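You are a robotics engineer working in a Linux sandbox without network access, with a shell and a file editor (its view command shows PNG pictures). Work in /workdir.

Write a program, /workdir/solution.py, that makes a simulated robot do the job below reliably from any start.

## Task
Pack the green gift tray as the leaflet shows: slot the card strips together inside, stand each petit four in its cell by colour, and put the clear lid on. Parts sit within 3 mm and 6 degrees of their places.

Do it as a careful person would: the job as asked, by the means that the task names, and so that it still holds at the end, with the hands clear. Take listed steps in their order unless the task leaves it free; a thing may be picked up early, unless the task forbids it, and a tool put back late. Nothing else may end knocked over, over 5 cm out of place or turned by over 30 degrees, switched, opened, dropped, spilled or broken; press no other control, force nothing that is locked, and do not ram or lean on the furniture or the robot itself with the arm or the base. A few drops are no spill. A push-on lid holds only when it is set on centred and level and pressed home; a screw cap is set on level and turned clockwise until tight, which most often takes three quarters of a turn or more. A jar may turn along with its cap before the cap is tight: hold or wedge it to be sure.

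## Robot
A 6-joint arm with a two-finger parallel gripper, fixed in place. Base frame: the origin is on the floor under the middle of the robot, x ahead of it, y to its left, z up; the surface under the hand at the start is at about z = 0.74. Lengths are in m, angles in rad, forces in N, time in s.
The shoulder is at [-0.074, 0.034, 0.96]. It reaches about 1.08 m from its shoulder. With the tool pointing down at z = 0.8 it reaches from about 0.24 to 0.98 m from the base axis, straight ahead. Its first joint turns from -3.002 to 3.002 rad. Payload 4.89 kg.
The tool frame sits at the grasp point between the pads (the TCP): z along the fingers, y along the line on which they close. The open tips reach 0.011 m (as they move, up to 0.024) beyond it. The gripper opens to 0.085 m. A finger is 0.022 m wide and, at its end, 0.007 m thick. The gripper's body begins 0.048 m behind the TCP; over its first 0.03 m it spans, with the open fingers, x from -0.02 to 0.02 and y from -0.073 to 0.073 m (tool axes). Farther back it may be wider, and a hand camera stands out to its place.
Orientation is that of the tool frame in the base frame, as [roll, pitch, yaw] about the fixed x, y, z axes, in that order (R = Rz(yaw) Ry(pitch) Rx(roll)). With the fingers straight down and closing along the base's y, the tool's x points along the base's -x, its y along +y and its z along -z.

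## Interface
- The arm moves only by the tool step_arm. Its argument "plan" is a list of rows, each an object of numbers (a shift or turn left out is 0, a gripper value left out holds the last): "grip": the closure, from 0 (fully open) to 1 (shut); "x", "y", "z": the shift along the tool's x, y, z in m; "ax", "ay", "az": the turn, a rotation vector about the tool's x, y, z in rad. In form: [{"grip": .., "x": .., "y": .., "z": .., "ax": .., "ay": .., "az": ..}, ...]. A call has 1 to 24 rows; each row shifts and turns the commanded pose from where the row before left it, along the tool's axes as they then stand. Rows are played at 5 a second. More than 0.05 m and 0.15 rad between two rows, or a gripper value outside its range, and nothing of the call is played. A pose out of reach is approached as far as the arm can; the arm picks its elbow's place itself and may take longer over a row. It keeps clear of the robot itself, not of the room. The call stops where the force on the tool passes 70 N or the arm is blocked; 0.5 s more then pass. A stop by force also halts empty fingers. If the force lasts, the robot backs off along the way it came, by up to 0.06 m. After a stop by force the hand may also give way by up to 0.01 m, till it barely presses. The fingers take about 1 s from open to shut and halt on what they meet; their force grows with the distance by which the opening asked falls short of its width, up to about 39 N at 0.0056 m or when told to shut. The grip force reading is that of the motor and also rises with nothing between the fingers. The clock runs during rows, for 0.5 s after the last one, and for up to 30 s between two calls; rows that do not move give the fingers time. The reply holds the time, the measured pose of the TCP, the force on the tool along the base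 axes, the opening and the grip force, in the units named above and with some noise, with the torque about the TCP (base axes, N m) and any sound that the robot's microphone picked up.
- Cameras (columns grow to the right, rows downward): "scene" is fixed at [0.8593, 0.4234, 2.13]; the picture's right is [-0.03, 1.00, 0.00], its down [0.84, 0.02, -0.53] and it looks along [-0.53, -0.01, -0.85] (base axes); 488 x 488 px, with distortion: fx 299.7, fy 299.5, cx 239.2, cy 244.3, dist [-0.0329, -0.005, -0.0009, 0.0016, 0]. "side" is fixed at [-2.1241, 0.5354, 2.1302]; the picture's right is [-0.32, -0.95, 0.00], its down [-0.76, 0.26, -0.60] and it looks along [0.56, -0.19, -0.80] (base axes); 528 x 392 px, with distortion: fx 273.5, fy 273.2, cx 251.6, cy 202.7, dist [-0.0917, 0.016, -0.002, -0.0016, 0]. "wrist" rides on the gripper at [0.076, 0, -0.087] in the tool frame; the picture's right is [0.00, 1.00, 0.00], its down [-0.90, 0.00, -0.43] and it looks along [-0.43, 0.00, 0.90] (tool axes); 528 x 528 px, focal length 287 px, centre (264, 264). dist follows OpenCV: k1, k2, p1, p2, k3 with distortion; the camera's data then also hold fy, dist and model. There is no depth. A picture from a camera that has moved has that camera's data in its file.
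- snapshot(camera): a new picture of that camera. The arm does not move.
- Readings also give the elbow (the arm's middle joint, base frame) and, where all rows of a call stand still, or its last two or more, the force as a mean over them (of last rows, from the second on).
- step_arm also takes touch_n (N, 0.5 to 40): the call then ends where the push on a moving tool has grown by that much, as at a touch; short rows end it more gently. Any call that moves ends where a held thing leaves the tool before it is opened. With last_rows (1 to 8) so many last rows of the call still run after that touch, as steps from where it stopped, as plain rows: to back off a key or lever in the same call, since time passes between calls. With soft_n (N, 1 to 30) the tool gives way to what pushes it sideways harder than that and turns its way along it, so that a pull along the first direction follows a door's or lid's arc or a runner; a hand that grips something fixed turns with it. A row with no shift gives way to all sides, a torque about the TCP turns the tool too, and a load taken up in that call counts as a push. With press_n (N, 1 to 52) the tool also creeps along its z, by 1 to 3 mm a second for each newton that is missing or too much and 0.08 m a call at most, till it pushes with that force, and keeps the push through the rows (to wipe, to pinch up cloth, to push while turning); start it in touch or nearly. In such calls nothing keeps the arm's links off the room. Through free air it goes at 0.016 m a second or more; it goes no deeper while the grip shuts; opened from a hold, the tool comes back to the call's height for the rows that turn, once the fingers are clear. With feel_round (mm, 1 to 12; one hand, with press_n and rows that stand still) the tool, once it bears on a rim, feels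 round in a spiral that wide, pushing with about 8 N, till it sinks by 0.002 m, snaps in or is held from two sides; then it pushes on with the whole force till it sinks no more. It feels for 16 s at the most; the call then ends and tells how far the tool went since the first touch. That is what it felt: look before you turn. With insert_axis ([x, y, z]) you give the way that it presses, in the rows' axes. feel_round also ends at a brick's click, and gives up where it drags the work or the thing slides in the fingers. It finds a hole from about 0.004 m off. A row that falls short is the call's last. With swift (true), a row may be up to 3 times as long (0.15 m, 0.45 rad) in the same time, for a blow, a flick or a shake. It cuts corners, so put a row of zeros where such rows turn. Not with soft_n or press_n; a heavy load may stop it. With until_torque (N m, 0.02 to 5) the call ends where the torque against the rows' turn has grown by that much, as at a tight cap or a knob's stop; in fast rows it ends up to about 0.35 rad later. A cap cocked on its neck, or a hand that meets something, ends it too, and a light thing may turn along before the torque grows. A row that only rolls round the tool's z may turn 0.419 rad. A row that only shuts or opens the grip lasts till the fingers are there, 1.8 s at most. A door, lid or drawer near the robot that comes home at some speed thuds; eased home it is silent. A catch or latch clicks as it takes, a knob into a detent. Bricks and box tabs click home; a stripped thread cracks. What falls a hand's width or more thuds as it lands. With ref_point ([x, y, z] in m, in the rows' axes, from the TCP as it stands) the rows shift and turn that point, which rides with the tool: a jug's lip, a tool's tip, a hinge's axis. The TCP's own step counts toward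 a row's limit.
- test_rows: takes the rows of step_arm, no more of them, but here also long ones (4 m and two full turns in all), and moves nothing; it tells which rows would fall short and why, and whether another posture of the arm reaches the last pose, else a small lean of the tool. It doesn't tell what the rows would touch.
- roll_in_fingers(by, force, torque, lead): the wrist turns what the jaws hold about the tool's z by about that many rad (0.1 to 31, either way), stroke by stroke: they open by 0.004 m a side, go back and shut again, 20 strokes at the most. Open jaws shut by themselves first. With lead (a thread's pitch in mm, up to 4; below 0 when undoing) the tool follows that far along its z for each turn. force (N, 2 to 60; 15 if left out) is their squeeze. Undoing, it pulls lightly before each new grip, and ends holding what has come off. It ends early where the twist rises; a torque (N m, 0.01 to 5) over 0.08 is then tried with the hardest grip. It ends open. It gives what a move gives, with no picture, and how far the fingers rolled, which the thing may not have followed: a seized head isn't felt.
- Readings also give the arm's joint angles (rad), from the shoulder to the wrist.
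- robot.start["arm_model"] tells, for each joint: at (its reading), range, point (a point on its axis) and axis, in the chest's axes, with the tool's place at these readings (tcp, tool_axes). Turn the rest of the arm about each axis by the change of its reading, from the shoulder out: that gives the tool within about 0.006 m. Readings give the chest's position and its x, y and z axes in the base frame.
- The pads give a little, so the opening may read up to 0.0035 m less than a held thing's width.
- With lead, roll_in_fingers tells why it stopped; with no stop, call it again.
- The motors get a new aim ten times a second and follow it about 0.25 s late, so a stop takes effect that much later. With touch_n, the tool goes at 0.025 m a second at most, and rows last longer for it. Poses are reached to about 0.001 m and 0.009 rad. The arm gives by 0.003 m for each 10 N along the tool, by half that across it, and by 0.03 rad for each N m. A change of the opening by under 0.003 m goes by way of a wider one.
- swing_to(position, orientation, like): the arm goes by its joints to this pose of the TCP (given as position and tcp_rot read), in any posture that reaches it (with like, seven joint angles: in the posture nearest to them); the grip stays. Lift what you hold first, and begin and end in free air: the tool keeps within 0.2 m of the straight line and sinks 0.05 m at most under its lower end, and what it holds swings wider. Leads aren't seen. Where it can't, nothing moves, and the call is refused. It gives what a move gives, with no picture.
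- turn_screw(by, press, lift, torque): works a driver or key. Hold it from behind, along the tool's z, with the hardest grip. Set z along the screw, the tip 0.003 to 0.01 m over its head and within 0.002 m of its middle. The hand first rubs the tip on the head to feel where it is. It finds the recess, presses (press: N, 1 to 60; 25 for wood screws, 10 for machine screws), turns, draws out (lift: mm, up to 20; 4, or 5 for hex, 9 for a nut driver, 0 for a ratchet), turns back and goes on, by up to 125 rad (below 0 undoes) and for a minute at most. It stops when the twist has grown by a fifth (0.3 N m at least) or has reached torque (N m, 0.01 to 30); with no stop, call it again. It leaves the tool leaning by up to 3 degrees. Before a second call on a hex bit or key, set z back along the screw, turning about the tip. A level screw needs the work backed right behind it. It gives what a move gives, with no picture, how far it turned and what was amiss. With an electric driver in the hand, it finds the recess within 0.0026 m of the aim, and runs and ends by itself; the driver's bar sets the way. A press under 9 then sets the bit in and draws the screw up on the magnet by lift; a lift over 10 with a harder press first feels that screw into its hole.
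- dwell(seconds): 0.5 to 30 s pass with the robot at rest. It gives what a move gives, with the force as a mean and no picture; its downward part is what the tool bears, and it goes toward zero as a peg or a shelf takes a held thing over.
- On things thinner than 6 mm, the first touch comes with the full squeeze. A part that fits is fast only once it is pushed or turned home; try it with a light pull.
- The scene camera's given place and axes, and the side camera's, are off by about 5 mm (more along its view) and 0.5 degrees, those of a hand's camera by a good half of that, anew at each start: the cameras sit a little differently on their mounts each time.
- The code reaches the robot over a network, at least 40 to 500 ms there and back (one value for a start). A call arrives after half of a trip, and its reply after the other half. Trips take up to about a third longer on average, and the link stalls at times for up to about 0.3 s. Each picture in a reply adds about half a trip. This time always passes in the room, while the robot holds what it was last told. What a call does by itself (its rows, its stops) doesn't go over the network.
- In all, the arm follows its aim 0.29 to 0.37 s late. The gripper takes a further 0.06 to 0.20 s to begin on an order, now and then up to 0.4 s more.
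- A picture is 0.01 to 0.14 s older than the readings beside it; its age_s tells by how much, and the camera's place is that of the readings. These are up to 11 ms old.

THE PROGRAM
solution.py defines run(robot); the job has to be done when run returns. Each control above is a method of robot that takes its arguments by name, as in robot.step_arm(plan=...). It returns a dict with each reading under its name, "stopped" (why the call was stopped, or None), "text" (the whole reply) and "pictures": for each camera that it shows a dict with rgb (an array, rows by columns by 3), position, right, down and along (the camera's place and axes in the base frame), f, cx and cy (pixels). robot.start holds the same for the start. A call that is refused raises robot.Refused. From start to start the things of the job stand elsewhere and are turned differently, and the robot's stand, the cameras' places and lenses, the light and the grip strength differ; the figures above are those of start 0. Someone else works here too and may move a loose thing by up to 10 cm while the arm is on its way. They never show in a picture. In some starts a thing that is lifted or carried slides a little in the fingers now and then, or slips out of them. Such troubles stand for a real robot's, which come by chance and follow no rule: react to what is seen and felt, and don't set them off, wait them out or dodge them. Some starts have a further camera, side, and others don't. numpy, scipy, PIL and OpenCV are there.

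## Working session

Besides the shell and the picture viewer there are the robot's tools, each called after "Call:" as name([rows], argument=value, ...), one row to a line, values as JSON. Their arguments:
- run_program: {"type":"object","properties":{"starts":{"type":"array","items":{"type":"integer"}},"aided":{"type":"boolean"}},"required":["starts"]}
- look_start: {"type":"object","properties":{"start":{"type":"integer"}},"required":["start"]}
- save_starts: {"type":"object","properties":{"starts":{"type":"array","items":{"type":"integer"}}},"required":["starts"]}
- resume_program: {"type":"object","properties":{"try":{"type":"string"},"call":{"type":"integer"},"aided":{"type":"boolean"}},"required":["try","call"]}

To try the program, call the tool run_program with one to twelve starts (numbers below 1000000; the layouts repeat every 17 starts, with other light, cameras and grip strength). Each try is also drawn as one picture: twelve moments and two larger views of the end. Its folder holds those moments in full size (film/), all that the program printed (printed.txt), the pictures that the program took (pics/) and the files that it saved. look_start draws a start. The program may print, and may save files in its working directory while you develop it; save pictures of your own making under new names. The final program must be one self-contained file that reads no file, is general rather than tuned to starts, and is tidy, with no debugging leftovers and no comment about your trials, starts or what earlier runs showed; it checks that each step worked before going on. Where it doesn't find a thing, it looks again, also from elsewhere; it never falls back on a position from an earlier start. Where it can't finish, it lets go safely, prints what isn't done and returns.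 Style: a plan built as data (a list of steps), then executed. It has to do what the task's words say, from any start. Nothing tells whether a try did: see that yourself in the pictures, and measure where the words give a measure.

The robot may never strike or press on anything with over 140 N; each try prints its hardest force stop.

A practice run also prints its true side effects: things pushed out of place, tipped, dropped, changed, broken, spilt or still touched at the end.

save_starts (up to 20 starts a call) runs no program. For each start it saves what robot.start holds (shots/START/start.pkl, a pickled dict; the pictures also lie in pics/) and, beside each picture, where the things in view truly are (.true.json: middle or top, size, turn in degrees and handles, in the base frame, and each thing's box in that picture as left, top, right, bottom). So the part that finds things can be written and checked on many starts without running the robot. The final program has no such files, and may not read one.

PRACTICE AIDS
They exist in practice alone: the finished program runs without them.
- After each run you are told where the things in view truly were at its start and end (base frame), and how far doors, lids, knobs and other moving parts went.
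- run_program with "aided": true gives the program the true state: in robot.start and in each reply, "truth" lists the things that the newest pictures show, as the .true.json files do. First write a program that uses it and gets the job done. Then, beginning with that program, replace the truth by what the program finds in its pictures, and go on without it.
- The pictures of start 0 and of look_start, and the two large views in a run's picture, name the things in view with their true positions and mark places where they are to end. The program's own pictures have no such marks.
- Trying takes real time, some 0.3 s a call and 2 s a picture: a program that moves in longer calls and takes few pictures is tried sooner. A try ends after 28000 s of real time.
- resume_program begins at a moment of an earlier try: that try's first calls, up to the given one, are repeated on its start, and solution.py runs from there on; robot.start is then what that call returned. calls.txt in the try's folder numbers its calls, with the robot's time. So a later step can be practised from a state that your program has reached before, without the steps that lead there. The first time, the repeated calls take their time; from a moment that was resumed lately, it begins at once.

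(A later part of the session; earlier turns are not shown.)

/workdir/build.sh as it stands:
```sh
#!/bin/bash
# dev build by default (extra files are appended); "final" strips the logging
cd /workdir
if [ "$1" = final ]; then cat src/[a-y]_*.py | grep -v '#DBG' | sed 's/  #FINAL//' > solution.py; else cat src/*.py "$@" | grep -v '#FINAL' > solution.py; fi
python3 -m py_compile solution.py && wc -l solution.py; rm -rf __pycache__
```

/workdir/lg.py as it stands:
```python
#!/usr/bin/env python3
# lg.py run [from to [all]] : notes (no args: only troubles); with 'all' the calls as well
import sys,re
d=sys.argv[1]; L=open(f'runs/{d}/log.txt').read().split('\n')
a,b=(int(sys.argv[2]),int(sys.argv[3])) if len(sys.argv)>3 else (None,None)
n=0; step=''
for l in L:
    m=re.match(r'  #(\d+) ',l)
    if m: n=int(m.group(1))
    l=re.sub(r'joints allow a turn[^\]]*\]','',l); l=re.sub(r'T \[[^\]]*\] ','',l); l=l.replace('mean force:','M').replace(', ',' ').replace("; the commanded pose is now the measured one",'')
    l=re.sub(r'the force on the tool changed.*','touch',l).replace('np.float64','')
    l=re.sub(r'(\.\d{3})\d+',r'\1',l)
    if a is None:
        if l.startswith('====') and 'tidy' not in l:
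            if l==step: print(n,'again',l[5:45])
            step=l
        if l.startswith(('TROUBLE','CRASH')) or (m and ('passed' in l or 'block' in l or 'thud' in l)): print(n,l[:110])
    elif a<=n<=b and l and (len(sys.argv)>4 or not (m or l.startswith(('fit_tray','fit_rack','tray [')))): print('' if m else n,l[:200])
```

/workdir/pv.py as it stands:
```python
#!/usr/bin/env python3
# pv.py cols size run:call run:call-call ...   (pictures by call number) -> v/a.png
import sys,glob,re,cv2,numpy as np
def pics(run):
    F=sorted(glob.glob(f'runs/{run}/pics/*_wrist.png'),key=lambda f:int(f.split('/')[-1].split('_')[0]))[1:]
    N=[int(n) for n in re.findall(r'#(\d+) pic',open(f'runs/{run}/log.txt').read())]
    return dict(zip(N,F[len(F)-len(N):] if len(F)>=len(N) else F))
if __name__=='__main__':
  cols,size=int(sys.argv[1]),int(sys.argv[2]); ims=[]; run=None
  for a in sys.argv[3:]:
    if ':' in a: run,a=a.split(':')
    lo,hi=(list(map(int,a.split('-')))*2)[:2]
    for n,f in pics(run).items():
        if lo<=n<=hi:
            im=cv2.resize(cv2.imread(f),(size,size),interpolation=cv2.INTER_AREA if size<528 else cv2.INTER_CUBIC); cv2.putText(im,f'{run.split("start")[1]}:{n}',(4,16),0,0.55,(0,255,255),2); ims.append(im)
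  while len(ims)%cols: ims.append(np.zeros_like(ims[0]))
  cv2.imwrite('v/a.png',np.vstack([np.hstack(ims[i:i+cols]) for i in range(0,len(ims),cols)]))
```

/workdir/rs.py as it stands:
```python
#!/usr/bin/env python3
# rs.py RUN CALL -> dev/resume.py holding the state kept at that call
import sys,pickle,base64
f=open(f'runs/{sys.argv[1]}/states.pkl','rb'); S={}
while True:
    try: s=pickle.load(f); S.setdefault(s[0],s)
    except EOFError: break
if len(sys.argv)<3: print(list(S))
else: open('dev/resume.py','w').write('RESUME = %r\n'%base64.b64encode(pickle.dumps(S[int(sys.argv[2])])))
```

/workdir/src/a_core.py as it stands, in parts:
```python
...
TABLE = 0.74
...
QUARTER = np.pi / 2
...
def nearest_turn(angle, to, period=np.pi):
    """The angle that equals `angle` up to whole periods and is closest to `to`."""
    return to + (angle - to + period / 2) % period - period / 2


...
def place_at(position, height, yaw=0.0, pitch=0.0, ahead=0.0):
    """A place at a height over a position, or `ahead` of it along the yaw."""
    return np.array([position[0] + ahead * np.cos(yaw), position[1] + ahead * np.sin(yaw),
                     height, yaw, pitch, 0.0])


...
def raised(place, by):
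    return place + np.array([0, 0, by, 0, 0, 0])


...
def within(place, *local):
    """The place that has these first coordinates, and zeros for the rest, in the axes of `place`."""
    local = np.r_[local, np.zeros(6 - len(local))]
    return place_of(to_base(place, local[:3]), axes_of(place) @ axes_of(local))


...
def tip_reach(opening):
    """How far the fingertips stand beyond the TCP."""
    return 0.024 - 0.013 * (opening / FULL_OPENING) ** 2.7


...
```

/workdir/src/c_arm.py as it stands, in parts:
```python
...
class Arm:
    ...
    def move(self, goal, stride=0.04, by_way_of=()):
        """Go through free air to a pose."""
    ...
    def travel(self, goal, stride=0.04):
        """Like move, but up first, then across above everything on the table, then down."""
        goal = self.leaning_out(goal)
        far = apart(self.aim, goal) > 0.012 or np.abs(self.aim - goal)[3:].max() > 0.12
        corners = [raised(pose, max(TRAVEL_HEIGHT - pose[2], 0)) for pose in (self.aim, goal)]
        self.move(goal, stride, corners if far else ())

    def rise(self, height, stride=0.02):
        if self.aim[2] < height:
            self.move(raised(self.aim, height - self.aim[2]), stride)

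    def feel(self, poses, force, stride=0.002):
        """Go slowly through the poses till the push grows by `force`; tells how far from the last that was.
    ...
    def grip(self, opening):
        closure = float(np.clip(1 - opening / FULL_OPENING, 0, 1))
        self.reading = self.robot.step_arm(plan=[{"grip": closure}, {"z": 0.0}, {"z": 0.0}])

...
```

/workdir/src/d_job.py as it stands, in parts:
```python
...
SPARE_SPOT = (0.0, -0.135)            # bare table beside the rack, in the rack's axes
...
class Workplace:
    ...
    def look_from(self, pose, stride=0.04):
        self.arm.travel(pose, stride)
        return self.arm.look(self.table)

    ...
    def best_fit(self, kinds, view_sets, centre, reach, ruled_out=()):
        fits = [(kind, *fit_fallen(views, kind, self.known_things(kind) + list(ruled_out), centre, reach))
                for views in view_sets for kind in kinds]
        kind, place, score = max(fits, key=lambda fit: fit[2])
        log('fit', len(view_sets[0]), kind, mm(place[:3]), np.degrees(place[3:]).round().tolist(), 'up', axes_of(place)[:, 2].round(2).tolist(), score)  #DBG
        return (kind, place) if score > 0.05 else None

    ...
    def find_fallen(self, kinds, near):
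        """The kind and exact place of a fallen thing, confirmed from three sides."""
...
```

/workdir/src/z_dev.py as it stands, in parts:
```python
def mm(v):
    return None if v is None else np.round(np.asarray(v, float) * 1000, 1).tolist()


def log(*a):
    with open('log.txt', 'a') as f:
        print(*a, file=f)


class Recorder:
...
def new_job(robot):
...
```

```bash
cd /workdir && cat > dev/x_flat.py <<'EOF'


def run(robot):
    robot = Recorder(robot); self = new_job(robot); arm = self.arm
    near = np.array([0.562, 0.144, 0.74, 0, 0, 0])
    arm.rise(0.86)
    for way in 'abcdeabcde':
        arm.grip(0.06)
        view = self.look_from(place_at(near, 0.85, 0.8 + QUARTER, ahead=-0.02))
        _, strip = self.best_fit(['short'], [[view]], near, 0.06)
        near = place_at(strip, TABLE, nearest_turn(strip[3], 0.8))
        opening = 0.036 if way != 'e' else 0.032
        pose = raised(near, tip_reach(opening))
        arm.grip(opening)
        arm.travel(raised(pose, 0.015))
        left = arm.feel([raised(pose, -0.003)], 2.5)
        if way in 'be':
            arm.move(raised(arm.aim, -0.002))
        if way == 'c':
            arm.grip(0.030); arm.feel([raised(arm.aim, -0.003)], 5, 0.001)
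        if way == 'd':
            arm.reading = robot.step_arm(plan=[{"z": 0.0}] * 6 + [{"grip": g} for g in np.linspace(0.6, 0.8, 8).tolist()] + [{"grip": 1.0}, {"z": 0.0}], press_n=10); arm.aim = arm.pose
        before = mm(arm.pose[2:]), arm.reading['force']
        arm.grip(0)
        w = arm.opening; after = mm(arm.pose[2]), arm.reading['force']
        arm.move(raised(arm.aim, 0.02), 0.005)
        log('X', way, mm(left), before, after, w, arm.opening)
        near = within(self.rack, *SPARE_SPOT) if arm.opening > 0.02 else near
        if arm.opening > 0.02:
            arm.travel(raised(near, 0.04)); arm.feel([raised(near, 0.02)], 2); arm.grip(0.036); arm.rise(0.8)
EOF
./rs.py 017_start4 210 && ./build.sh dev/resume.py dev/x_flat.py
```

```text
1718 solution.py
```

Call:
resume_program(try="017_start4", call=210)

```text
start 4: the program crashed; ended at 634 s after 37 calls; force stops 0; side effects: none; picture: runs/018_start4/film.png
truly, at the start (base frame, m): green gift tray middle [0.373, 0.581, 0.752], turned -44.0 degrees; long card strip middle [0.605, 0.294, 0.759], turned 50.0 degrees; short card strip middle [0.465, 0.321, 0.759], turned 50.0 degrees; short card strip middle [0.495, 0.295, 0.759], turned 50.0 degrees; short card strip middle [0.526, 0.27, 0.759], turned 50.0 degrees; short card strip middle [0.555, 0.428, 0.759], turned 50.0 degrees; short card strip middle [0.585, 0.403, 0.759], turned 50.0 degrees; brown chocolate petit four middle [-0.1, 0.772, 0.757], turned 150.0 degrees; pink raspberry petit four middle [-0.007, 0.638, 0.757], turned 131.0 degrees; green pistachio petit four middle [0.075, 0.549, 0.757], turned 2.0 degrees; brown chocolate petit four middle [-0.035, 0.838, 0.757], turned -37.0 degrees;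 pink raspberry petit four middle [0.095, 0.718, 0.761], turned -45.0 degrees; green pistachio petit four middle [0.138, 0.675, 0.761], turned -45.0 degrees; green pistachio petit four middle [0.18, 0.718, 0.761], turned -45.0 degrees; pink raspberry petit four middle [0.138, 0.76, 0.761], turned -45.0 degrees; brown chocolate petit four middle [0.095, 0.803, 0.761], turned -45.0 degrees
truly, at the end (base frame, m): green gift tray middle [0.375, 0.581, 0.752], turned -44.0 degrees; long card strip middle [0.375, 0.581, 0.757], turned -44.0 degrees; short card strip middle [0.306, 0.647, 0.757], turned 47.0 degrees; short card strip middle [0.658, 0.252, 0.741], turned 55.0 degrees; short card strip middle [0.525, 0.271, 0.759], turned 50.0 degrees; short card strip middle [0.554, 0.429, 0.759], turned 50.0 degrees; short card strip middle [0.585, 0.403, 0.759], turned 50.0 degrees; brown chocolate petit four middle [-0.1, 0.772, 0.757], turned 150.0 degrees; pink raspberry petit four middle [-0.007, 0.638, 0.757], turned 131.0 degrees; green pistachio petit four middle [0.075, 0.549, 0.757], turned 2.0 degrees; brown chocolate petit four middle [-0.035, 0.838, 0.757], turned -37.0 degrees; pink raspberry petit four middle [0.095, 0.718, 0.761], turned -45.0 degrees; green pistachio petit four middle [0.138, 0.675, 0.761], turned -45.0 degrees; green pistachio petit four middle [0.18, 0.718, 0.761], turned -45.0 degrees; pink raspberry petit four middle [0.138, 0.76, 0.761], turned -45.0 degrees; brown chocolate petit four middle [0.095, 0.803, 0.761], turned -45.0 degrees
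Traceback (most recent call last):
  File "solution.py", line 1714, in run
    arm.move(raised(arm.aim, 0.02), 0.005)
    ~~~~~~~~^^^^^^^^^^^^^^^^^^^^^^^^^^^^^^
  File "solution.py", line 797, in move
    self.follow(poses + [goal])
    ~~~~~~~~~~~^^^^^^^^^^^^^^^^
  File "solution.py", line 787, in follow
    raise Trouble(stop or "a pose is out of reach")
<run_path>.Trouble: stopped in row 7: the held thing left the tool; the commanded pose is now the measured one
```

```bash
cd /workdir && d=$(ls runs | tail -1); echo $d; grep -E "^X|^fit 1" runs/$d/log.txt | cut -c1-170
```

```text
018_start4
fit 1 short [554.5, 152.6, 740.3] [33.0, -6.0, -90.0] up [-0.55, 0.83, -0.0] 0.23199584561014508
X a 3.2 ([762.9, 570.6, 0.0, -0.4], [-0.8, -0.7, 0.7]) (763.9, [-0.6, 0.8, 1.7]) 0.0265 0.0265
fit 1 short [660.2, 248.5, 740.1] [-133.0, 3.0, 91.0] up [-0.73, 0.68, -0.01] 0.24132587834591387
X b 3.1 ([762.7, 808.6, 0.0, -0.4], [-1.3, -1.7, 4.4]) (764.0, [-2.4, -1.6, 7.7]) 0.0254 0.0254
fit 1 short [660.5, 249.5, 739.9] [52.0, 2.0, -90.0] up [-0.79, 0.62, -0.0] 0.25067094646010846
```

```bash
cd /workdir && tail -8 runs/018_start4/log.txt | cut -c1-170; python3 - <<'EOF'
s=open('dev/x_flat.py').read()
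s=s.replace("'abcdeabcde'","'dabdabdabdab'").replace("        arm.move(raised(arm.aim, 0.02), 0.005)\n","        try: arm.move(raised(arm.aim, 0.02), 0.005)\n        except Trouble as t: log('X', t)\n")
s=s.replace("arm.travel(raised(near, 0.04)); arm.feel([raised(near, 0.02)], 2); arm.grip(0.036); arm.rise(0.8)","""try: arm.travel(raised(near, 0.04), 0.03); arm.feel([raised(near, 0.02)], 2)
            except Trouble as t: log('X carry', t)
            arm.grip(0.036); arm.rise(0.8)""")
s=s.replace("        opening = 0.036 if","        near[3] += np.random.default_rng(robot.n).normal() * 0.02\n        opening = 0.036 if")
open('dev/x_flat.py','w').write(s)
EOF
./build.sh dev/resume.py dev/x_flat.py
```

```text
fit 1 short [660.5, 249.5, 739.9] [52.0, 2.0, -90.0] up [-0.79, 0.62, -0.0] 0.25067094646010846
  #241 t618.7 n3  [674.1, 232.9, 849.3] [-3.142, -0.002, -0.782] F [1.1, -0.4, 0.6] T [0.03, 0.01, 0.0] w 0.0363 0.1 mean force: [-0.13, 0.01, 0.22]
  #242 t623.0 n17  [660.7, 245.8, 777.9] [-3.14, -0.002, -2.25] F [-0.6, -0.8, 0.2] T [0.01, 0.01, 0.0] w 0.0363 0.1 mean force: [0.12, 0.09, -0.41]
  #243 t625.8 n10 {'touch_n': 2.5} [661.1, 246.9, 762.9] [-3.14, -0.002, -2.25] F [-0.9, -1.0, 0.4] T [0.01, 0.05, -0.01] w 0.0363 0.0 stopped in row 10: the force on the
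  #244 t627.5 n3  [661.1, 247.0, 763.5] [-3.141, -0.002, -2.25] F [-0.2, 0.9, 1.9] T [0.04, 0.0, -0.01] w 0.0305 0.3 mean force: [-0.67, 0.42, 1.18]
  #245 t629.3 n4 {'touch_n': 5} [661.1, 247.0, 763.5] [-3.141, -0.002, -2.25] F [0.4, 0.1, 1.2] T [0.05, 0.04, -0.01] w 0.0305 0.1 stopped in row 4: the force on the tool
  #246 t631.0 n3  [661.0, 247.2, 764.3] [-3.14, -0.003, -2.25] F [0.0, 0.2, 2.7] T [-0.07, 0.03, -0.01] w 0.0257 21.3 mean force: [-0.32, 0.56, 1.63]
  #247 t633.6 n7  [661.5, 246.6, 784.0] [-3.14, -0.002, -2.25] F [-0.4, -0.1, -0.9] T [-0.01, 0.0, 0.02] w 0.0 17.4 mean force: [-0.29, 0.32, -0.01] stopped in row 7: the
1722 solution.py
```

Call:
resume_program(try="017_start4", call=210)

```text
start 4: the program ran to its end; ended at 910 s after 145 calls; force stops 0; side effects: none; picture: runs/019_start4/film.png
truly, at the start (base frame, m): green gift tray middle [0.373, 0.581, 0.752], turned -44.0 degrees; long card strip middle [0.605, 0.294, 0.759], turned 50.0 degrees; short card strip middle [0.465, 0.321, 0.759], turned 50.0 degrees; short card strip middle [0.495, 0.295, 0.759], turned 50.0 degrees; short card strip middle [0.526, 0.27, 0.759], turned 50.0 degrees; short card strip middle [0.555, 0.428, 0.759], turned 50.0 degrees; short card strip middle [0.585, 0.403, 0.759], turned 50.0 degrees; brown chocolate petit four middle [-0.1, 0.772, 0.757], turned 150.0 degrees; pink raspberry petit four middle [-0.007, 0.638, 0.757], turned 131.0 degrees; green pistachio petit four middle [0.075, 0.549, 0.757], turned 2.0 degrees; brown chocolate petit four middle [-0.035, 0.838, 0.757], turned -37.0 degrees; pink raspberry petit four middle [0.095, 0.718, 0.761], turned -45.0 degrees; green pistachio petit four middle [0.138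, 0.675, 0.761], turned -45.0 degrees; green pistachio petit four middle [0.18, 0.718, 0.761], turned -45.0 degrees; pink raspberry petit four middle [0.138, 0.76, 0.761], turned -45.0 degrees; brown chocolate petit four middle [0.095, 0.803, 0.761], turned -45.0 degrees
truly, at the end (base frame, m): green gift tray middle [0.375, 0.581, 0.752], turned -44.0 degrees; long card strip middle [0.375, 0.581, 0.757], turned -44.0 degrees; short card strip middle [0.306, 0.647, 0.757], turned 47.0 degrees; short card strip middle [0.658, 0.25, 0.741], turned 50.0 degrees; short card strip middle [0.525, 0.271, 0.759], turned 50.0 degrees; short card strip middle [0.554, 0.429, 0.759], turned 50.0 degrees; short card strip middle [0.585, 0.403, 0.759], turned 50.0 degrees; brown chocolate petit four middle [-0.1, 0.772, 0.757], turned 150.0 degrees; pink raspberry petit four middle [-0.007, 0.638, 0.757], turned 131.0 degrees; green pistachio petit four middle [0.075, 0.549, 0.757], turned 2.0 degrees; brown chocolate petit four middle [-0.035, 0.838, 0.757], turned -37.0 degrees; pink raspberry petit four middle [0.095, 0.718, 0.761], turned -45.0 degrees; green pistachio petit four middle [0.138, 0.675, 0.761], turned -45.0 degrees; green pistachio petit four middle [0.18, 0.718, 0.761], turned -45.0 degrees; pink raspberry petit four middle [0.138, 0.76, 0.761], turned -45.0 degrees; brown chocolate petit four middle [0.095, 0.803, 0.761], turned -45.0 degrees
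```

```bash
cd /workdir && d=$(ls runs | tail -1); echo $d; grep -E "^X" runs/$d/log.txt | cut -c1-170
```

```text
019_start4
X d 3.2 ([764.0, 619.6, -3.0, -0.6], [-0.2, 1.9, 10.1]) (764.0, [-0.3, 1.2, 11.3]) 0.026 0.0255
X carry stopped in row 15: the held thing left the tool; the commanded pose is now the measured one
X a 3.1 ([762.8, 1164.6, 0.0, -1.6], [0.4, -0.4, 0.0]) (764.0, [-0.5, 0.3, 2.4]) 0.0256 0.0256
X b 3.1 ([762.8, 867.6, 0.0, -1.6], [-0.4, -2.6, 3.2]) (764.0, [-0.9, -0.2, 7.2]) 0.0256 0.0252
X d 3.2 ([764.0, 947.6, 0.0, -1.6], [-2.3, -0.8, 8.9]) (764.0, [-2.3, 0.0, 9.6]) 0.026 0.026
X a 3.3 ([763.0, 917.6, 0.0, -0.6], [0.0, -0.2, 0.5]) (763.9, [-0.6, 0.6, 1.9]) 0.0255 0.0255
X stopped in row 4: the held thing left the tool; the commanded pose is now the measured one
X b 3.2 ([762.8, 829.6, -2.0, 1.6], [-1.6, -1.2, 4.0]) (765.7, [-0.7, 0.4, 11.1]) 0.0 0.0
X d 3.4 ([763.8, 909.6, 0.0, 0.4], [-1.1, -2.6, 11.4]) (763.8, [0.4, -1.7, 11.0]) 0.0261 0.0261
X stopped in row 4: the held thing left the tool; the commanded pose is now the measured one
X a 3.3 ([763.0, 816.6, 0.0, -0.6], [-0.7, 0.0, 0.2]) (766.0, [-0.7, 0.0, 7.5]) 0.0 0.0
X b 3.2 ([762.7, 914.6, 0.0, 1.6], [-2.6, 0.1, 4.4]) (764.0, [-2.2, 1.4, 7.0]) 0.0254 0.0254
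X d 3.1 ([763.9, 893.6, 0.0, -0.4], [-1.3, -0.2, 8.9]) (763.9, [-2.1, 0.2, 9.3]) 0.0259 0.0259
X a 3.1 ([762.8, 893.6, 2.0, -1.6], [-0.8, 0.4, 0.7]) (763.9, [0.1, 0.8, 3.3]) 0.0262 0.0262
X b 3.3 ([762.9, 851.6, -2.0, 0.4], [-1.2, 0.4, 4.0]) (764.0, [-1.7, 1.0, 6.6]) 0.0257 0.0259
```

```bash
cd /workdir && python3 - <<'EOF'
s=open('dev/x_flat.py').read()
s=s.replace("'dabdabdabdab'","'fghfghfghfghfghfgh'").replace("if way in 'be':\n            arm.move(raised(arm.aim, -0.002))","if way in 'fgh':\n            arm.move(raised(arm.aim, -0.001))")
s=s.replace("        arm.grip(0)\n","        arm.grip({'f': 0.024, 'g': 0.025, 'h': 0.0225}[way]); gf = arm.reading['grasp_force']\n").replace("after, w, arm.opening)","after, w, arm.opening, gf, arm.reading['grasp_force'])")
s=s.replace("arm.opening > 0.02","arm.opening > 0.02 and arm.reading['grasp_force'] > 1")
s=s.replace("try: arm.travel(raised(near, 0.04), 0.03); arm.feel([raised(near, 0.02)], 2)","try: arm.travel(within(near, 0.05, 0, 0.1, 0.3), 0.03); arm.travel(raised(near, 0.04), 0.03); arm.feel([raised(near, 0.02)], 2)")
open('dev/x_flat.py','w').write(s)
EOF
./build.sh dev/resume.py dev/x_flat.py
```

```text
1722 solution.py
```

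Call:
resume_program(try="017_start4", call=210)

```text
start 4: the program crashed; ended at 580 s after 16 calls; force stops 0; side effects: none; picture: runs/020_start4/film.png
truly, at the start (base frame, m): green gift tray middle [0.373, 0.581, 0.752], turned -44.0 degrees; long card strip middle [0.605, 0.294, 0.759], turned 50.0 degrees; short card strip middle [0.465, 0.321, 0.759], turned 50.0 degrees; short card strip middle [0.495, 0.295, 0.759], turned 50.0 degrees; short card strip middle [0.526, 0.27, 0.759], turned 50.0 degrees; short card strip middle [0.555, 0.428, 0.759], turned 50.0 degrees; short card strip middle [0.585, 0.403, 0.759], turned 50.0 degrees; brown chocolate petit four middle [-0.1, 0.772, 0.757], turned 150.0 degrees; pink raspberry petit four middle [-0.007, 0.638, 0.757], turned 131.0 degrees; green pistachio petit four middle [0.075, 0.549, 0.757], turned 2.0 degrees; brown chocolate petit four middle [-0.035, 0.838, 0.757], turned -37.0 degrees; pink raspberry petit four middle [0.095, 0.718, 0.761], turned -45.0 degrees; green pistachio petit four middle [0.138, 0.675, 0.761], turned -45.0 degrees; green pistachio petit four middle [0.18, 0.718, 0.761], turned -45.0 degrees; pink raspberry petit four middle [0.138, 0.76, 0.761], turned -45.0 degrees; brown chocolate petit four middle [0.095, 0.803, 0.761], turned -45.0 degrees
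truly, at the end (base frame, m): green gift tray middle [0.375, 0.581, 0.752], turned -44.0 degrees; long card strip middle [0.375, 0.581, 0.757], turned -44.0 degrees; short card strip middle [0.306, 0.647, 0.757], turned 47.0 degrees; short card strip middle [0.558, 0.152, 0.741], turned 37.0 degrees; short card strip middle [0.525, 0.271, 0.759], turned 50.0 degrees; short card strip middle [0.554, 0.429, 0.759], turned 50.0 degrees; short card strip middle [0.585, 0.403, 0.759], turned 50.0 degrees; brown chocolate petit four middle [-0.1, 0.772, 0.757], turned 150.0 degrees; pink raspberry petit four middle [-0.007, 0.638, 0.757], turned 131.0 degrees; green pistachio petit four middle [0.075, 0.549, 0.757], turned 2.0 degrees; brown chocolate petit four middle [-0.035, 0.838, 0.757], turned -37.0 degrees; pink raspberry petit four middle [0.095, 0.718, 0.761], turned -45.0 degrees; green pistachio petit four middle [0.138, 0.675, 0.761], turned -45.0 degrees; green pistachio petit four middle [0.18, 0.718, 0.761], turned -45.0 degrees; pink raspberry petit four middle [0.138, 0.76, 0.761], turned -45.0 degrees; brown chocolate petit four middle [0.095, 0.803, 0.761], turned -45.0 degrees
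Traceback (most recent call last):
  File "solution.py", line 1698, in run
    _, strip = self.best_fit(['short'], [[view]], near, 0.06)
    ^^^^^^^^
TypeError: cannot unpack non-iterable NoneType object
```

```bash
cd /workdir && d=$(ls runs | tail -1); echo $d; grep -E "^X" runs/$d/log.txt | cut -c1-170
```

```text
020_start4
X f 3.4 ([763.0, 614.6, 2.0, -2.6], [-0.6, 0.0, 1.7]) (763.8, [-1.8, 0.2, 5.9]) 0.0258 0.0258 2.8 2.4
X carry stopped in row 7: the held thing left the tool; the commanded pose is now the measured one
```

```bash
cd /workdir && python3 - <<'EOF'
s=open('dev/x_flat.py').read()
s=s.replace("{'f': 0.024, 'g': 0.025, 'h': 0.0225}","{'f': 0.0235, 'g': 0.0215, 'h': 0.0225}")
s=s.replace("_, strip = self.best_fit(['short'], [[view]], near, 0.06)","_, strip = self.best_fit(['short'], [[view]], near, 0.12) or self.find_fallen(['short'], near)")
open('dev/x_flat.py','w').write(s)
EOF
./build.sh dev/resume.py dev/x_flat.py
```

```text
1722 solution.py
```

Call:
resume_program(try="017_start4", call=210)

```text
start 4: the program ran to its end; ended at 1115 s after 228 calls; force stops 0; side effects: none; picture: runs/021_start4/film.png
truly, at the start (base frame, m): green gift tray middle [0.373, 0.581, 0.752], turned -44.0 degrees; long card strip middle [0.605, 0.294, 0.759], turned 50.0 degrees; short card strip middle [0.465, 0.321, 0.759], turned 50.0 degrees; short card strip middle [0.495, 0.295, 0.759], turned 50.0 degrees; short card strip middle [0.526, 0.27, 0.759], turned 50.0 degrees; short card strip middle [0.555, 0.428, 0.759], turned 50.0 degrees; short card strip middle [0.585, 0.403, 0.759], turned 50.0 degrees; brown chocolate petit four middle [-0.1, 0.772, 0.757], turned 150.0 degrees; pink raspberry petit four middle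 [-0.007, 0.638, 0.757], turned 131.0 degrees; green pistachio petit four middle [0.075, 0.549, 0.757], turned 2.0 degrees; brown chocolate petit four middle [-0.035, 0.838, 0.757], turned -37.0 degrees; pink raspberry petit four middle [0.095, 0.718, 0.761], turned -45.0 degrees; green pistachio petit four middle [0.138, 0.675, 0.761], turned -45.0 degrees; green pistachio petit four middle [0.18, 0.718, 0.761], turned -45.0 degrees; pink raspberry petit four middle [0.138, 0.76, 0.761], turned -45.0 degrees; brown chocolate petit four middle [0.095, 0.803, 0.761], turned -45.0 degrees
truly, at the end (base frame, m): green gift tray middle [0.375, 0.581, 0.752], turned -44.0 degrees; long card strip middle [0.375, 0.581, 0.757], turned -44.0 degrees; short card strip middle [0.306, 0.647, 0.757], turned 47.0 degrees; short card strip middle [0.659, 0.247, 0.741], turned 54.0 degrees; short card strip middle [0.525, 0.271, 0.759], turned 50.0 degrees; short card strip middle [0.554, 0.429, 0.759], turned 50.0 degrees; short card strip middle [0.585, 0.403, 0.759], turned 50.0 degrees; brown chocolate petit four middle [-0.1, 0.772, 0.757], turned 150.0 degrees; pink raspberry petit four middle [-0.007, 0.638, 0.757], turned 131.0 degrees; green pistachio petit four middle [0.075, 0.549, 0.757], turned 2.0 degrees; brown chocolate petit four middle [-0.035, 0.838, 0.757], turned -37.0 degrees; pink raspberry petit four middle [0.095, 0.718, 0.761], turned -45.0 degrees; green pistachio petit four middle [0.138, 0.675, 0.761], turned -45.0 degrees; green pistachio petit four middle [0.18, 0.718, 0.761], turned -45.0 degrees; pink raspberry petit four middle [0.138, 0.76, 0.761], turned -45.0 degrees; brown chocolate petit four middle [0.095, 0.803, 0.761], turned -45.0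 degrees
```

```bash
cd /workdir && d=$(ls runs | tail -1); echo $d; grep -E "^X" runs/$d/log.txt | cut -c1-170
```

```text
021_start4
X f 3.2 ([762.7, 717.6, 2.0, -0.6], [0.2, -1.7, 2.3]) (763.6, [-0.3, -0.4, 7.1]) 0.026 0.026 4.8 4.6
X g 3.4 ([763.0, 891.6, 0.0, -0.6], [0.3, 0.8, 3.0]) (763.7, [-0.9, 0.2, 5.5]) 0.026 0.026 8.9 7.8
X carry stopped in row 10: the held thing left the tool; the commanded pose is now the measured one
X h 3.0 ([762.7, 1052.6, 2.0, 1.6], [-0.1, -0.5, 0.0]) (764.2, [-1.1, 0.0, 3.8]) 0.0259 0.0255 4.7 3.6
X carry stopped in row 2: the held thing left the tool; the commanded pose is now the measured one
X f 3.3 ([763.0, 1148.6, 0.0, -0.4], [1.2, -0.5, 2.6]) (763.8, [-0.2, -2.3, 4.6]) 0.0262 0.0255 3.0 3.3
X carry stopped in row 11: the held thing left the tool; the commanded pose is now the measured one
X g 3.5 ([763.1, 991.6, 0.0, 3.6], [-0.8, 0.6, 2.0]) (763.8, [1.7, -1.0, 5.0]) 0.0263 0.0263 8.1 8.4
X h 3.2 ([762.9, 895.6, 0.0, -0.4], [-0.4, 0.1, 2.6]) (764.0, [-0.3, -0.7, 5.4]) 0.0258 0.0258 6.1 6.7
X f 3.2 ([762.9, 891.6, 0.0, 0.6], [-0.4, -0.1, 3.2]) (763.8, [-1.0, -0.1, 3.1]) 0.0261 0.0261 3.4 3.0
X stopped in row 4: the held thing left the tool; the commanded pose is now the measured one
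X g 3.2 ([762.9, 839.6, 2.0, -0.6], [0.1, -0.1, -0.4]) (764.6, [-1.9, 0.2, 6.4]) 0.025 0.0214 6.9 0.1
X stopped in row 4: the held thing left the tool; the commanded pose is now the measured one
X h 3.4 ([763.1, 761.6, 0.0, -1.6], [-0.9, 0.1, 2.3]) (765.7, [0.3, 1.2, 8.9]) 0.0241 0.0224 2.9 0.1
X stopped in row 7: the held thing left the tool; the commanded pose is now the measured one
X f 3.3 ([763.0, 819.6, 0.0, 0.6], [-0.6, -0.7, 2.7]) (764.3, [-1.3, 0.8, 4.8]) 0.0256 0.0228 4.9 0.1
X g 3.3 ([763.0, 854.6, 0.0, 0.4], [-0.5, 0.1, 3.2]) (764.0, [-1.2, 0.4, 5.7]) 0.0259 0.0259 9.0 8.6
X carry stopped in row 8: the held thing left the tool; the commanded pose is now the measured one
X h 3.2 ([762.8, 1314.6, 0.0, 0.6], [-0.7, 0.0, 3.8]) (763.8, [-1.9, 0.9, 6.5]) 0.0261 0.0261 6.3 5.9
X carry stopped in row 11: the held thing left the tool; the commanded pose is now the measured one
X f 3.3 ([763.0, 1156.6, -2.0, -0.6], [-0.9, -0.3, 2.1]) (763.7, [0.0, 0.1, 3.8]) 0.026 0.026 4.5 4.3
X g 3.1 ([762.8, 909.6, -0.0, -0.6], [0.0, -0.4, 3.0]) (763.9, [-0.6, -0.4, 4.7]) 0.0261 0.0261 7.7 7.6
X h 3.2 ([762.9, 891.6, 2.0, 1.6], [0.3, 0.1, -0.5]) (764.0, [-0.8, -1.4, 4.0]) 0.026 0.026 6.2 6.0
X f 3.3 ([763.0, 863.6, 2.0, -0.6], [-1.1, -0.2, 2.4]) (763.8, [-0.4, 0.3, 4.9]) 0.0264 0.0264 4.2 3.2
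X g 3.2 ([762.8, 863.6, 0.0, -0.4], [1.0, -0.9, 2.8]) (764.2, [-0.1, 0.4, 6.5]) 0.0255 0.0255 8.3 8.1
X h 3.3 ([763.0, 863.6, 5.0, 0.6], [0.5, -0.7, 2.1]) (763.8, [-0.6, 2.2, 4.9]) 0.0256 0.0256 5.1 5.7
X carry stopped in row 11: the held thing left the tool; the commanded pose is now the measured one
```

```bash
cd /workdir && python3 - <<'EOF'
s=open('dev/x_flat.py').read()
s=s.replace("'fghfghfghfghfghfgh'","'fghfghfghfghfghfghfgh'")
s=s.replace("arm.grip({'f': 0.0235, 'g': 0.0215, 'h': 0.0225}[way])","arm.grip(0)")
s=s.replace("pose = raised(near, tip_reach(opening))","x, p = {'f': (0.022, 0), 'g': (0.0, -0.3), 'h': (0.022, -0.1)}[way]; pose = within(within(near, x, 0, 0, 0, p), -0.011 * (p < 0), 0, tip_reach(opening))")
s=s.replace("log('X', way, mm(left), before, after,","log('X', way, mm(left), after,")
s=s.replace("try: arm.travel(within(near, 0.05, 0, 0.1, 0.3), 0.03); arm.travel(raised(near, 0.04), 0.03); arm.feel([raised(near, 0.02)], 2)","try: arm.travel(within(near, 0.05, 0, 0.1, 0.3, p), 0.03); arm.travel(within(near, 0, 0, 0.04, 0, p), 0.03); arm.feel([within(near, 0, 0, 0.02, 0, p)], 2)")
s=s.replace("arm.feel([raised(pose, -0.003)], 2.5)","arm.feel([raised(pose, -0.008)], 2.5)")
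open('dev/x_flat.py','w').write(s)
EOF
./build.sh dev/resume.py dev/x_flat.py; ./lg.py 016_start2 70 100 | cut -c1-150;  ./lg.py 016_start2 155 175 | cut -c1-150
```

```text
1722 solution.py
72   feel [0.1 0.2 -0.6 -2.9 -2.0 -3.6]
72 take short [658.2 310.0 780.5 929.5 0.0 0.0] 0.014 left 0.0
74 TROUBLE stopped in row 7: the held thing left the tool
74 ==== tidy
75 ==== slot in the short strip at -48 mm
77 rack [700.7 332.0 926.3] ssss
79 fit_end 23.4 0.1
82   feel [-0.5 -0.5 -0.1 -1.7 2.0 -0.4]
82 take short [658.9 310.9 780.5 923.3 0.0 0.0] 0.014 left 0.0
86 fit_end 25.6 0.2
91 short_of 0.0
95 inspect [-4.9 -0.2] {}
95   line short [-0.6 0.6]
95 ==== slot in the short strip at 0 mm
97 rack [700.6 331.8 926.2] sss
99 fit_end 20.4 0.1
157 TROUBLE stopped in row 9: the held thing left the tool
157 ==== tidy
157 ==== slot in the short strip at 96 mm
159 rack [700.6 331.8 924.1] s
161 fit_end 21.7 3.8
164   feel [1.6 -1.3 0.3 0.6 0.0 -3.6]
164 take short [744.0 422.2 780.5 924.0 0.0 0.0] 0.014 left 0.0
168 fit_end 24.1 0.1
173 short_of 0.0
```

Call:
resume_program(try="017_start4", call=210)

```text
start 4: the program ran to its end; ended at 1211 s after 252 calls; force stops 0; side effects: none; picture: runs/022_start4/film.png
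truly, at the start (base frame, m): green gift tray middle [0.373, 0.581, 0.752], turned -44.0 degrees; long card strip middle [0.605, 0.294, 0.759], turned 50.0 degrees; short card strip middle [0.465, 0.321, 0.759], turned 50.0 degrees; short card strip middle [0.495, 0.295, 0.759], turned 50.0 degrees; short card strip middle [0.526, 0.27, 0.759], turned 50.0 degrees; short card strip middle [0.555, 0.428, 0.759], turned 50.0 degrees; short card strip middle [0.585, 0.403, 0.759], turned 50.0 degrees; brown chocolate petit four middle [-0.1, 0.772, 0.757], turned 150.0 degrees; pink raspberry petit four middle [-0.007, 0.638, 0.757], turned 131.0 degrees; green pistachio petit four middle [0.075, 0.549, 0.757], turned 2.0 degrees; brown chocolate petit four middle [-0.035, 0.838, 0.757], turned -37.0 degrees; pink raspberry petit four middle [0.095, 0.718, 0.761], turned -45.0 degrees; green pistachio petit four middle [0.138, 0.675, 0.761], turned -45.0 degrees; green pistachio petit four middle [0.18, 0.718, 0.761], turned -45.0 degrees; pink raspberry petit four middle [0.138, 0.76, 0.761], turned -45.0 degrees; brown chocolate petit four middle [0.095, 0.803, 0.761], turned -45.0 degrees
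truly, at the end (base frame, m): green gift tray middle [0.375, 0.581, 0.752], turned -44.0 degrees; long card strip middle [0.375, 0.581, 0.757], turned -44.0 degrees; short card strip middle [0.306, 0.647, 0.757], turned 47.0 degrees; short card strip middle [0.655, 0.229, 0.741], turned 19.0 degrees; short card strip middle [0.521, 0.274, 0.759], turned 49.0 degrees; short card strip middle [0.554, 0.432, 0.759], turned 49.0 degrees; short card strip middle [0.584, 0.406, 0.759], turned 49.0 degrees; brown chocolate petit four middle [-0.1, 0.772, 0.757], turned 150.0 degrees; pink raspberry petit four middle [-0.007, 0.638, 0.757], turned 131.0 degrees; green pistachio petit four middle [0.075, 0.549, 0.757], turned 2.0 degrees; brown chocolate petit four middle [-0.035, 0.838, 0.757], turned -37.0 degrees; pink raspberry petit four middle [0.095, 0.718, 0.761], turned -45.0 degrees; green pistachio petit four middle [0.138, 0.675, 0.761], turned -45.0 degrees; green pistachio petit four middle [0.18, 0.718, 0.761], turned -45.0 degrees; pink raspberry petit four middle [0.138, 0.76, 0.761], turned -45.0 degrees; brown chocolate petit four middle [0.095, 0.803, 0.761], turned -45.0 degrees
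```

```bash
cd /workdir && d=$(ls runs | tail -1); echo $d; grep -E "^X" runs/$d/log.txt | cut -c1-90
```

```text
022_start4
X stopped in row 4: the held thing left the tool; the commanded pose is now the measured o
X f 8.3 (765.8, [-1.0, -0.1, 12.2]) 0.0006 0.0 2.8 17.2
X stopped in row 3: the held thing left the tool; the commanded pose is now the measured o
X g 17.5 (767.8, [-0.6, -0.5, 3.2]) 0.0001 0.0001 11.2 16.7
X h 10.3 (764.7, [0.2, 0.0, 4.9]) 0.0255 0.0255 20.8 20.5
X stopped in row 4: the held thing left the tool; the commanded pose is now the measured o
X f 8.0 (765.5, [-0.8, -1.8, 7.6]) 0.0 0.0 10.9 17.2
X g 14.7 (765.9, [-2.2, -0.2, 5.0]) 0.0259 0.0259 20.7 20.8
X h 10.4 (765.0, [-1.2, 1.0, 5.5]) 0.0263 0.0263 21.2 21.0
X stopped in row 4: the held thing left the tool; the commanded pose is now the measured o
X f 8.1 (765.6, [-0.9, 0.0, 9.3]) 0.0004 0.0004 11.6 16.9
X g 14.6 (766.2, [-1.3, -0.2, 3.6]) 0.0261 0.0261 20.6 20.7
X h 10.5 (764.8, [-0.2, -0.5, 5.3]) 0.0255 0.0255 20.1 21.3
X stopped in row 4: the held thing left the tool; the commanded pose is now the measured o
X f 8.2 (765.5, [-1.4, -0.2, 9.1]) 0.0 0.0 11.5 15.3
X g 14.7 (766.0, [0.2, 0.0, 3.1]) 0.0256 0.0256 20.7 20.7
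X h 10.5 (764.9, [-0.8, -0.3, 5.2]) 0.0254 0.0254 17.5 17.0
X stopped in row 4: the held thing left the tool; the commanded pose is now the measured o
X f 8.1 (765.5, [-1.0, 0.4, 9.5]) 0.0 0.0 11.0 15.7
X g 14.6 (766.0, [-1.2, 0.3, 5.2]) 0.026 0.026 20.7 20.6
X h 10.5 (764.9, [1.7, -0.6, 2.6]) 0.0261 0.0261 20.9 20.5
X stopped in row 5: the held thing left the tool; the commanded pose is now the measured o
X f 8.2 (765.7, [-1.1, 0.3, 10.5]) 0.0008 0.0 2.2 16.8
X g 14.4 (765.9, [-0.8, 0.4, 5.2]) 0.0259 0.0259 21.2 21.0
X h 10.5 (765.0, [0.3, -0.2, 5.1]) 0.0256 0.0252 20.7 20.6
X stopped in row 4: the held thing left the tool; the commanded pose is now the measured o
X f 8.2 (765.8, [-1.2, 0.0, 8.3]) 0.0 0.0 10.5 17.2
X g 14.7 (766.0, [-0.5, -0.1, 6.3]) 0.0261 0.0261 20.9 20.9
X carry stopped in row 9: the held thing left the tool; the commanded pose is now the meas
X h 10.3 (765.0, [0.2, 1.1, 5.3]) 0.0249 0.0249 21.1 20.9
X carry stopped in row 11: the held thing left the tool; the commanded pose is now the mea
```

```bash
cd /workdir && ./lg.py 016_start3 192 196 all | cut -c1-150; ./lg.py 016_start3 270 275 all | cut -c1-150;  ./lg.py 016_start3 298 302 all | cut -c1-150; ./lg.py 016_start9 213 222 | cut -c1-150; ./pv.py 4 396 016_start3:177-188 262-266 293-297 016_start9:214-217
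```

```text
   #192 t421.2 n4 {'touch_n': 2.5} [509.5 393.0 793.6] [-3.142 0.0 2.402] F [-0.1 0.9 0.7] w 0.042 0.0 
   #193 t422.9 n3 {'touch_n': 2.5} [507.5 390.6 793.6] [3.141 0.0 2.4] F [0.2 0.1 0.3] w 0.042 0.1 
   #194 t424.4 n3 {'touch_n': 2.5} [507.6 390.5 787.9] [3.141 0.0 2.4] F [-0.3 0.4 0.4] w 0.042 0.1 
194   feel [-0.7 0.7 0.6 0.5 0.0 0.6]
194 take brown [508.3 389.8 787.3 -742.1 0.0 0.0] 0.042 left 0.0
   #195 t426.4 n3  [507.9 390.6 789.6] [3.141 0.0 2.4] F [0.6 -0.9 4.4] w 0.027 38.8 M [0.04 0.03 2.23]
   #196 t428.4 n3  [507.0 391.1 788.3] [3.141 0.0 2.4] F [-1.1 0.0 -0.5] w 0.041 0.0 M [0.01 -0.04 0.6]
196 TROUBLE the fingers did not get the brown one
196 ==== tidy
   #270 t610.7 n3 {'touch_n': 2.5} [506.6 397.2 791.0] [3.138 0.0 2.405] F [0.8 -1.0 0.1] w 0.041 0.0 
   #271 t612.4 n3 {'touch_n': 2.5} [504.0 393.5 790.7] [3.138 0.0 2.403] F [-0.7 0.0 -0.1] w 0.041 0.0 
   #272 t614.1 n3 {'touch_n': 2.5} [504.1 393.8 786.6] [3.138 0.0 2.403] F [0.2 0.1 1.0] w 0.041 0.0 stopped in row 3: touch
272 take brown [503.6 394.5 787.3 -733.0 0.0 0.0] 0.042 left 0.7
   #273 t616.1 n3  [503.7 394.2 787.3] [3.136 0.0 2.403] F [-0.6 -0.6 3.1] w 0.029 38.6 M [-0.09 -0.46 2.31]
   #274 t618.5 n7  [503.4 394.0 806.5] [3.138 0.0 2.403] F [0.2 0.6 -0.5] w 0.028 38.8 M [0.14 -0.04 -0.4]
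   #275 t622.0 n18  [593.0 191.1 849.2] [3.14 -0.003 2.542] F [0.6 0.0 0.3] w 0.000 22.1 stopped in row 14: the held thing left the tool
275 TROUBLE stopped in row 14: the held thing left the tool
275 ==== tidy
   #298 t682.1 n3  [538.3 284.4 849.0] [-3.14 0.002 1.537] F [-0.3 -0.5 -0.1] w 0.044 0.1 M [-0.05 -0.07 0.12]
   #299 t685.5 n12  [535.6 260.4 807.7] [3.061 0.003 2.363] F [-0.4 -0.5 -0.3] w 0.044 0.1 M [0.47 0.34 0.03]
   #300 t688.1 n8 {'touch_n': 2.5} [536.6 262.5 779.2] [3.061 0.003 2.363] F [0.4 0.7 1.1] w 0.044 0.0 
300   feel [-0.5 1.9 -0.5 -7.5 -3.0 1.9]
300 take brown [537.1 260.6 779.7 -771.1 0.0 78.7] 0.044 left 0.0
   #301 t690.1 n3  [536.6 262.5 779.3] [3.061 0.003 2.363] F [-0.4 0.0 0.1] w 0.035 39.0 M [-0.2 -0.08 0.05]
   #302 t691.9 n3  [536.6 262.5 779.2] [3.061 0.003 2.363] F [-0.1 0.2 -0.7] w 0.043 0.1 M [0.04 -0.13 -0.04]
302 TROUBLE the fingers did not get the brown one
302 ==== tidy
217 ring brown None 0.5
217 TROUBLE the petit four is not clearly seen
217 ==== tidy
220 inspect [1.8 14.7 2.3 0.2 -1.3 0.1] {(2 1): ('b' [-0.2 -0.7]) (5 1): ('b' [-0.9 0.8]) (0 0): ('b' [-1.8 0.3])}
222 ==== stand a brown petit four at (24 -24) mm
```

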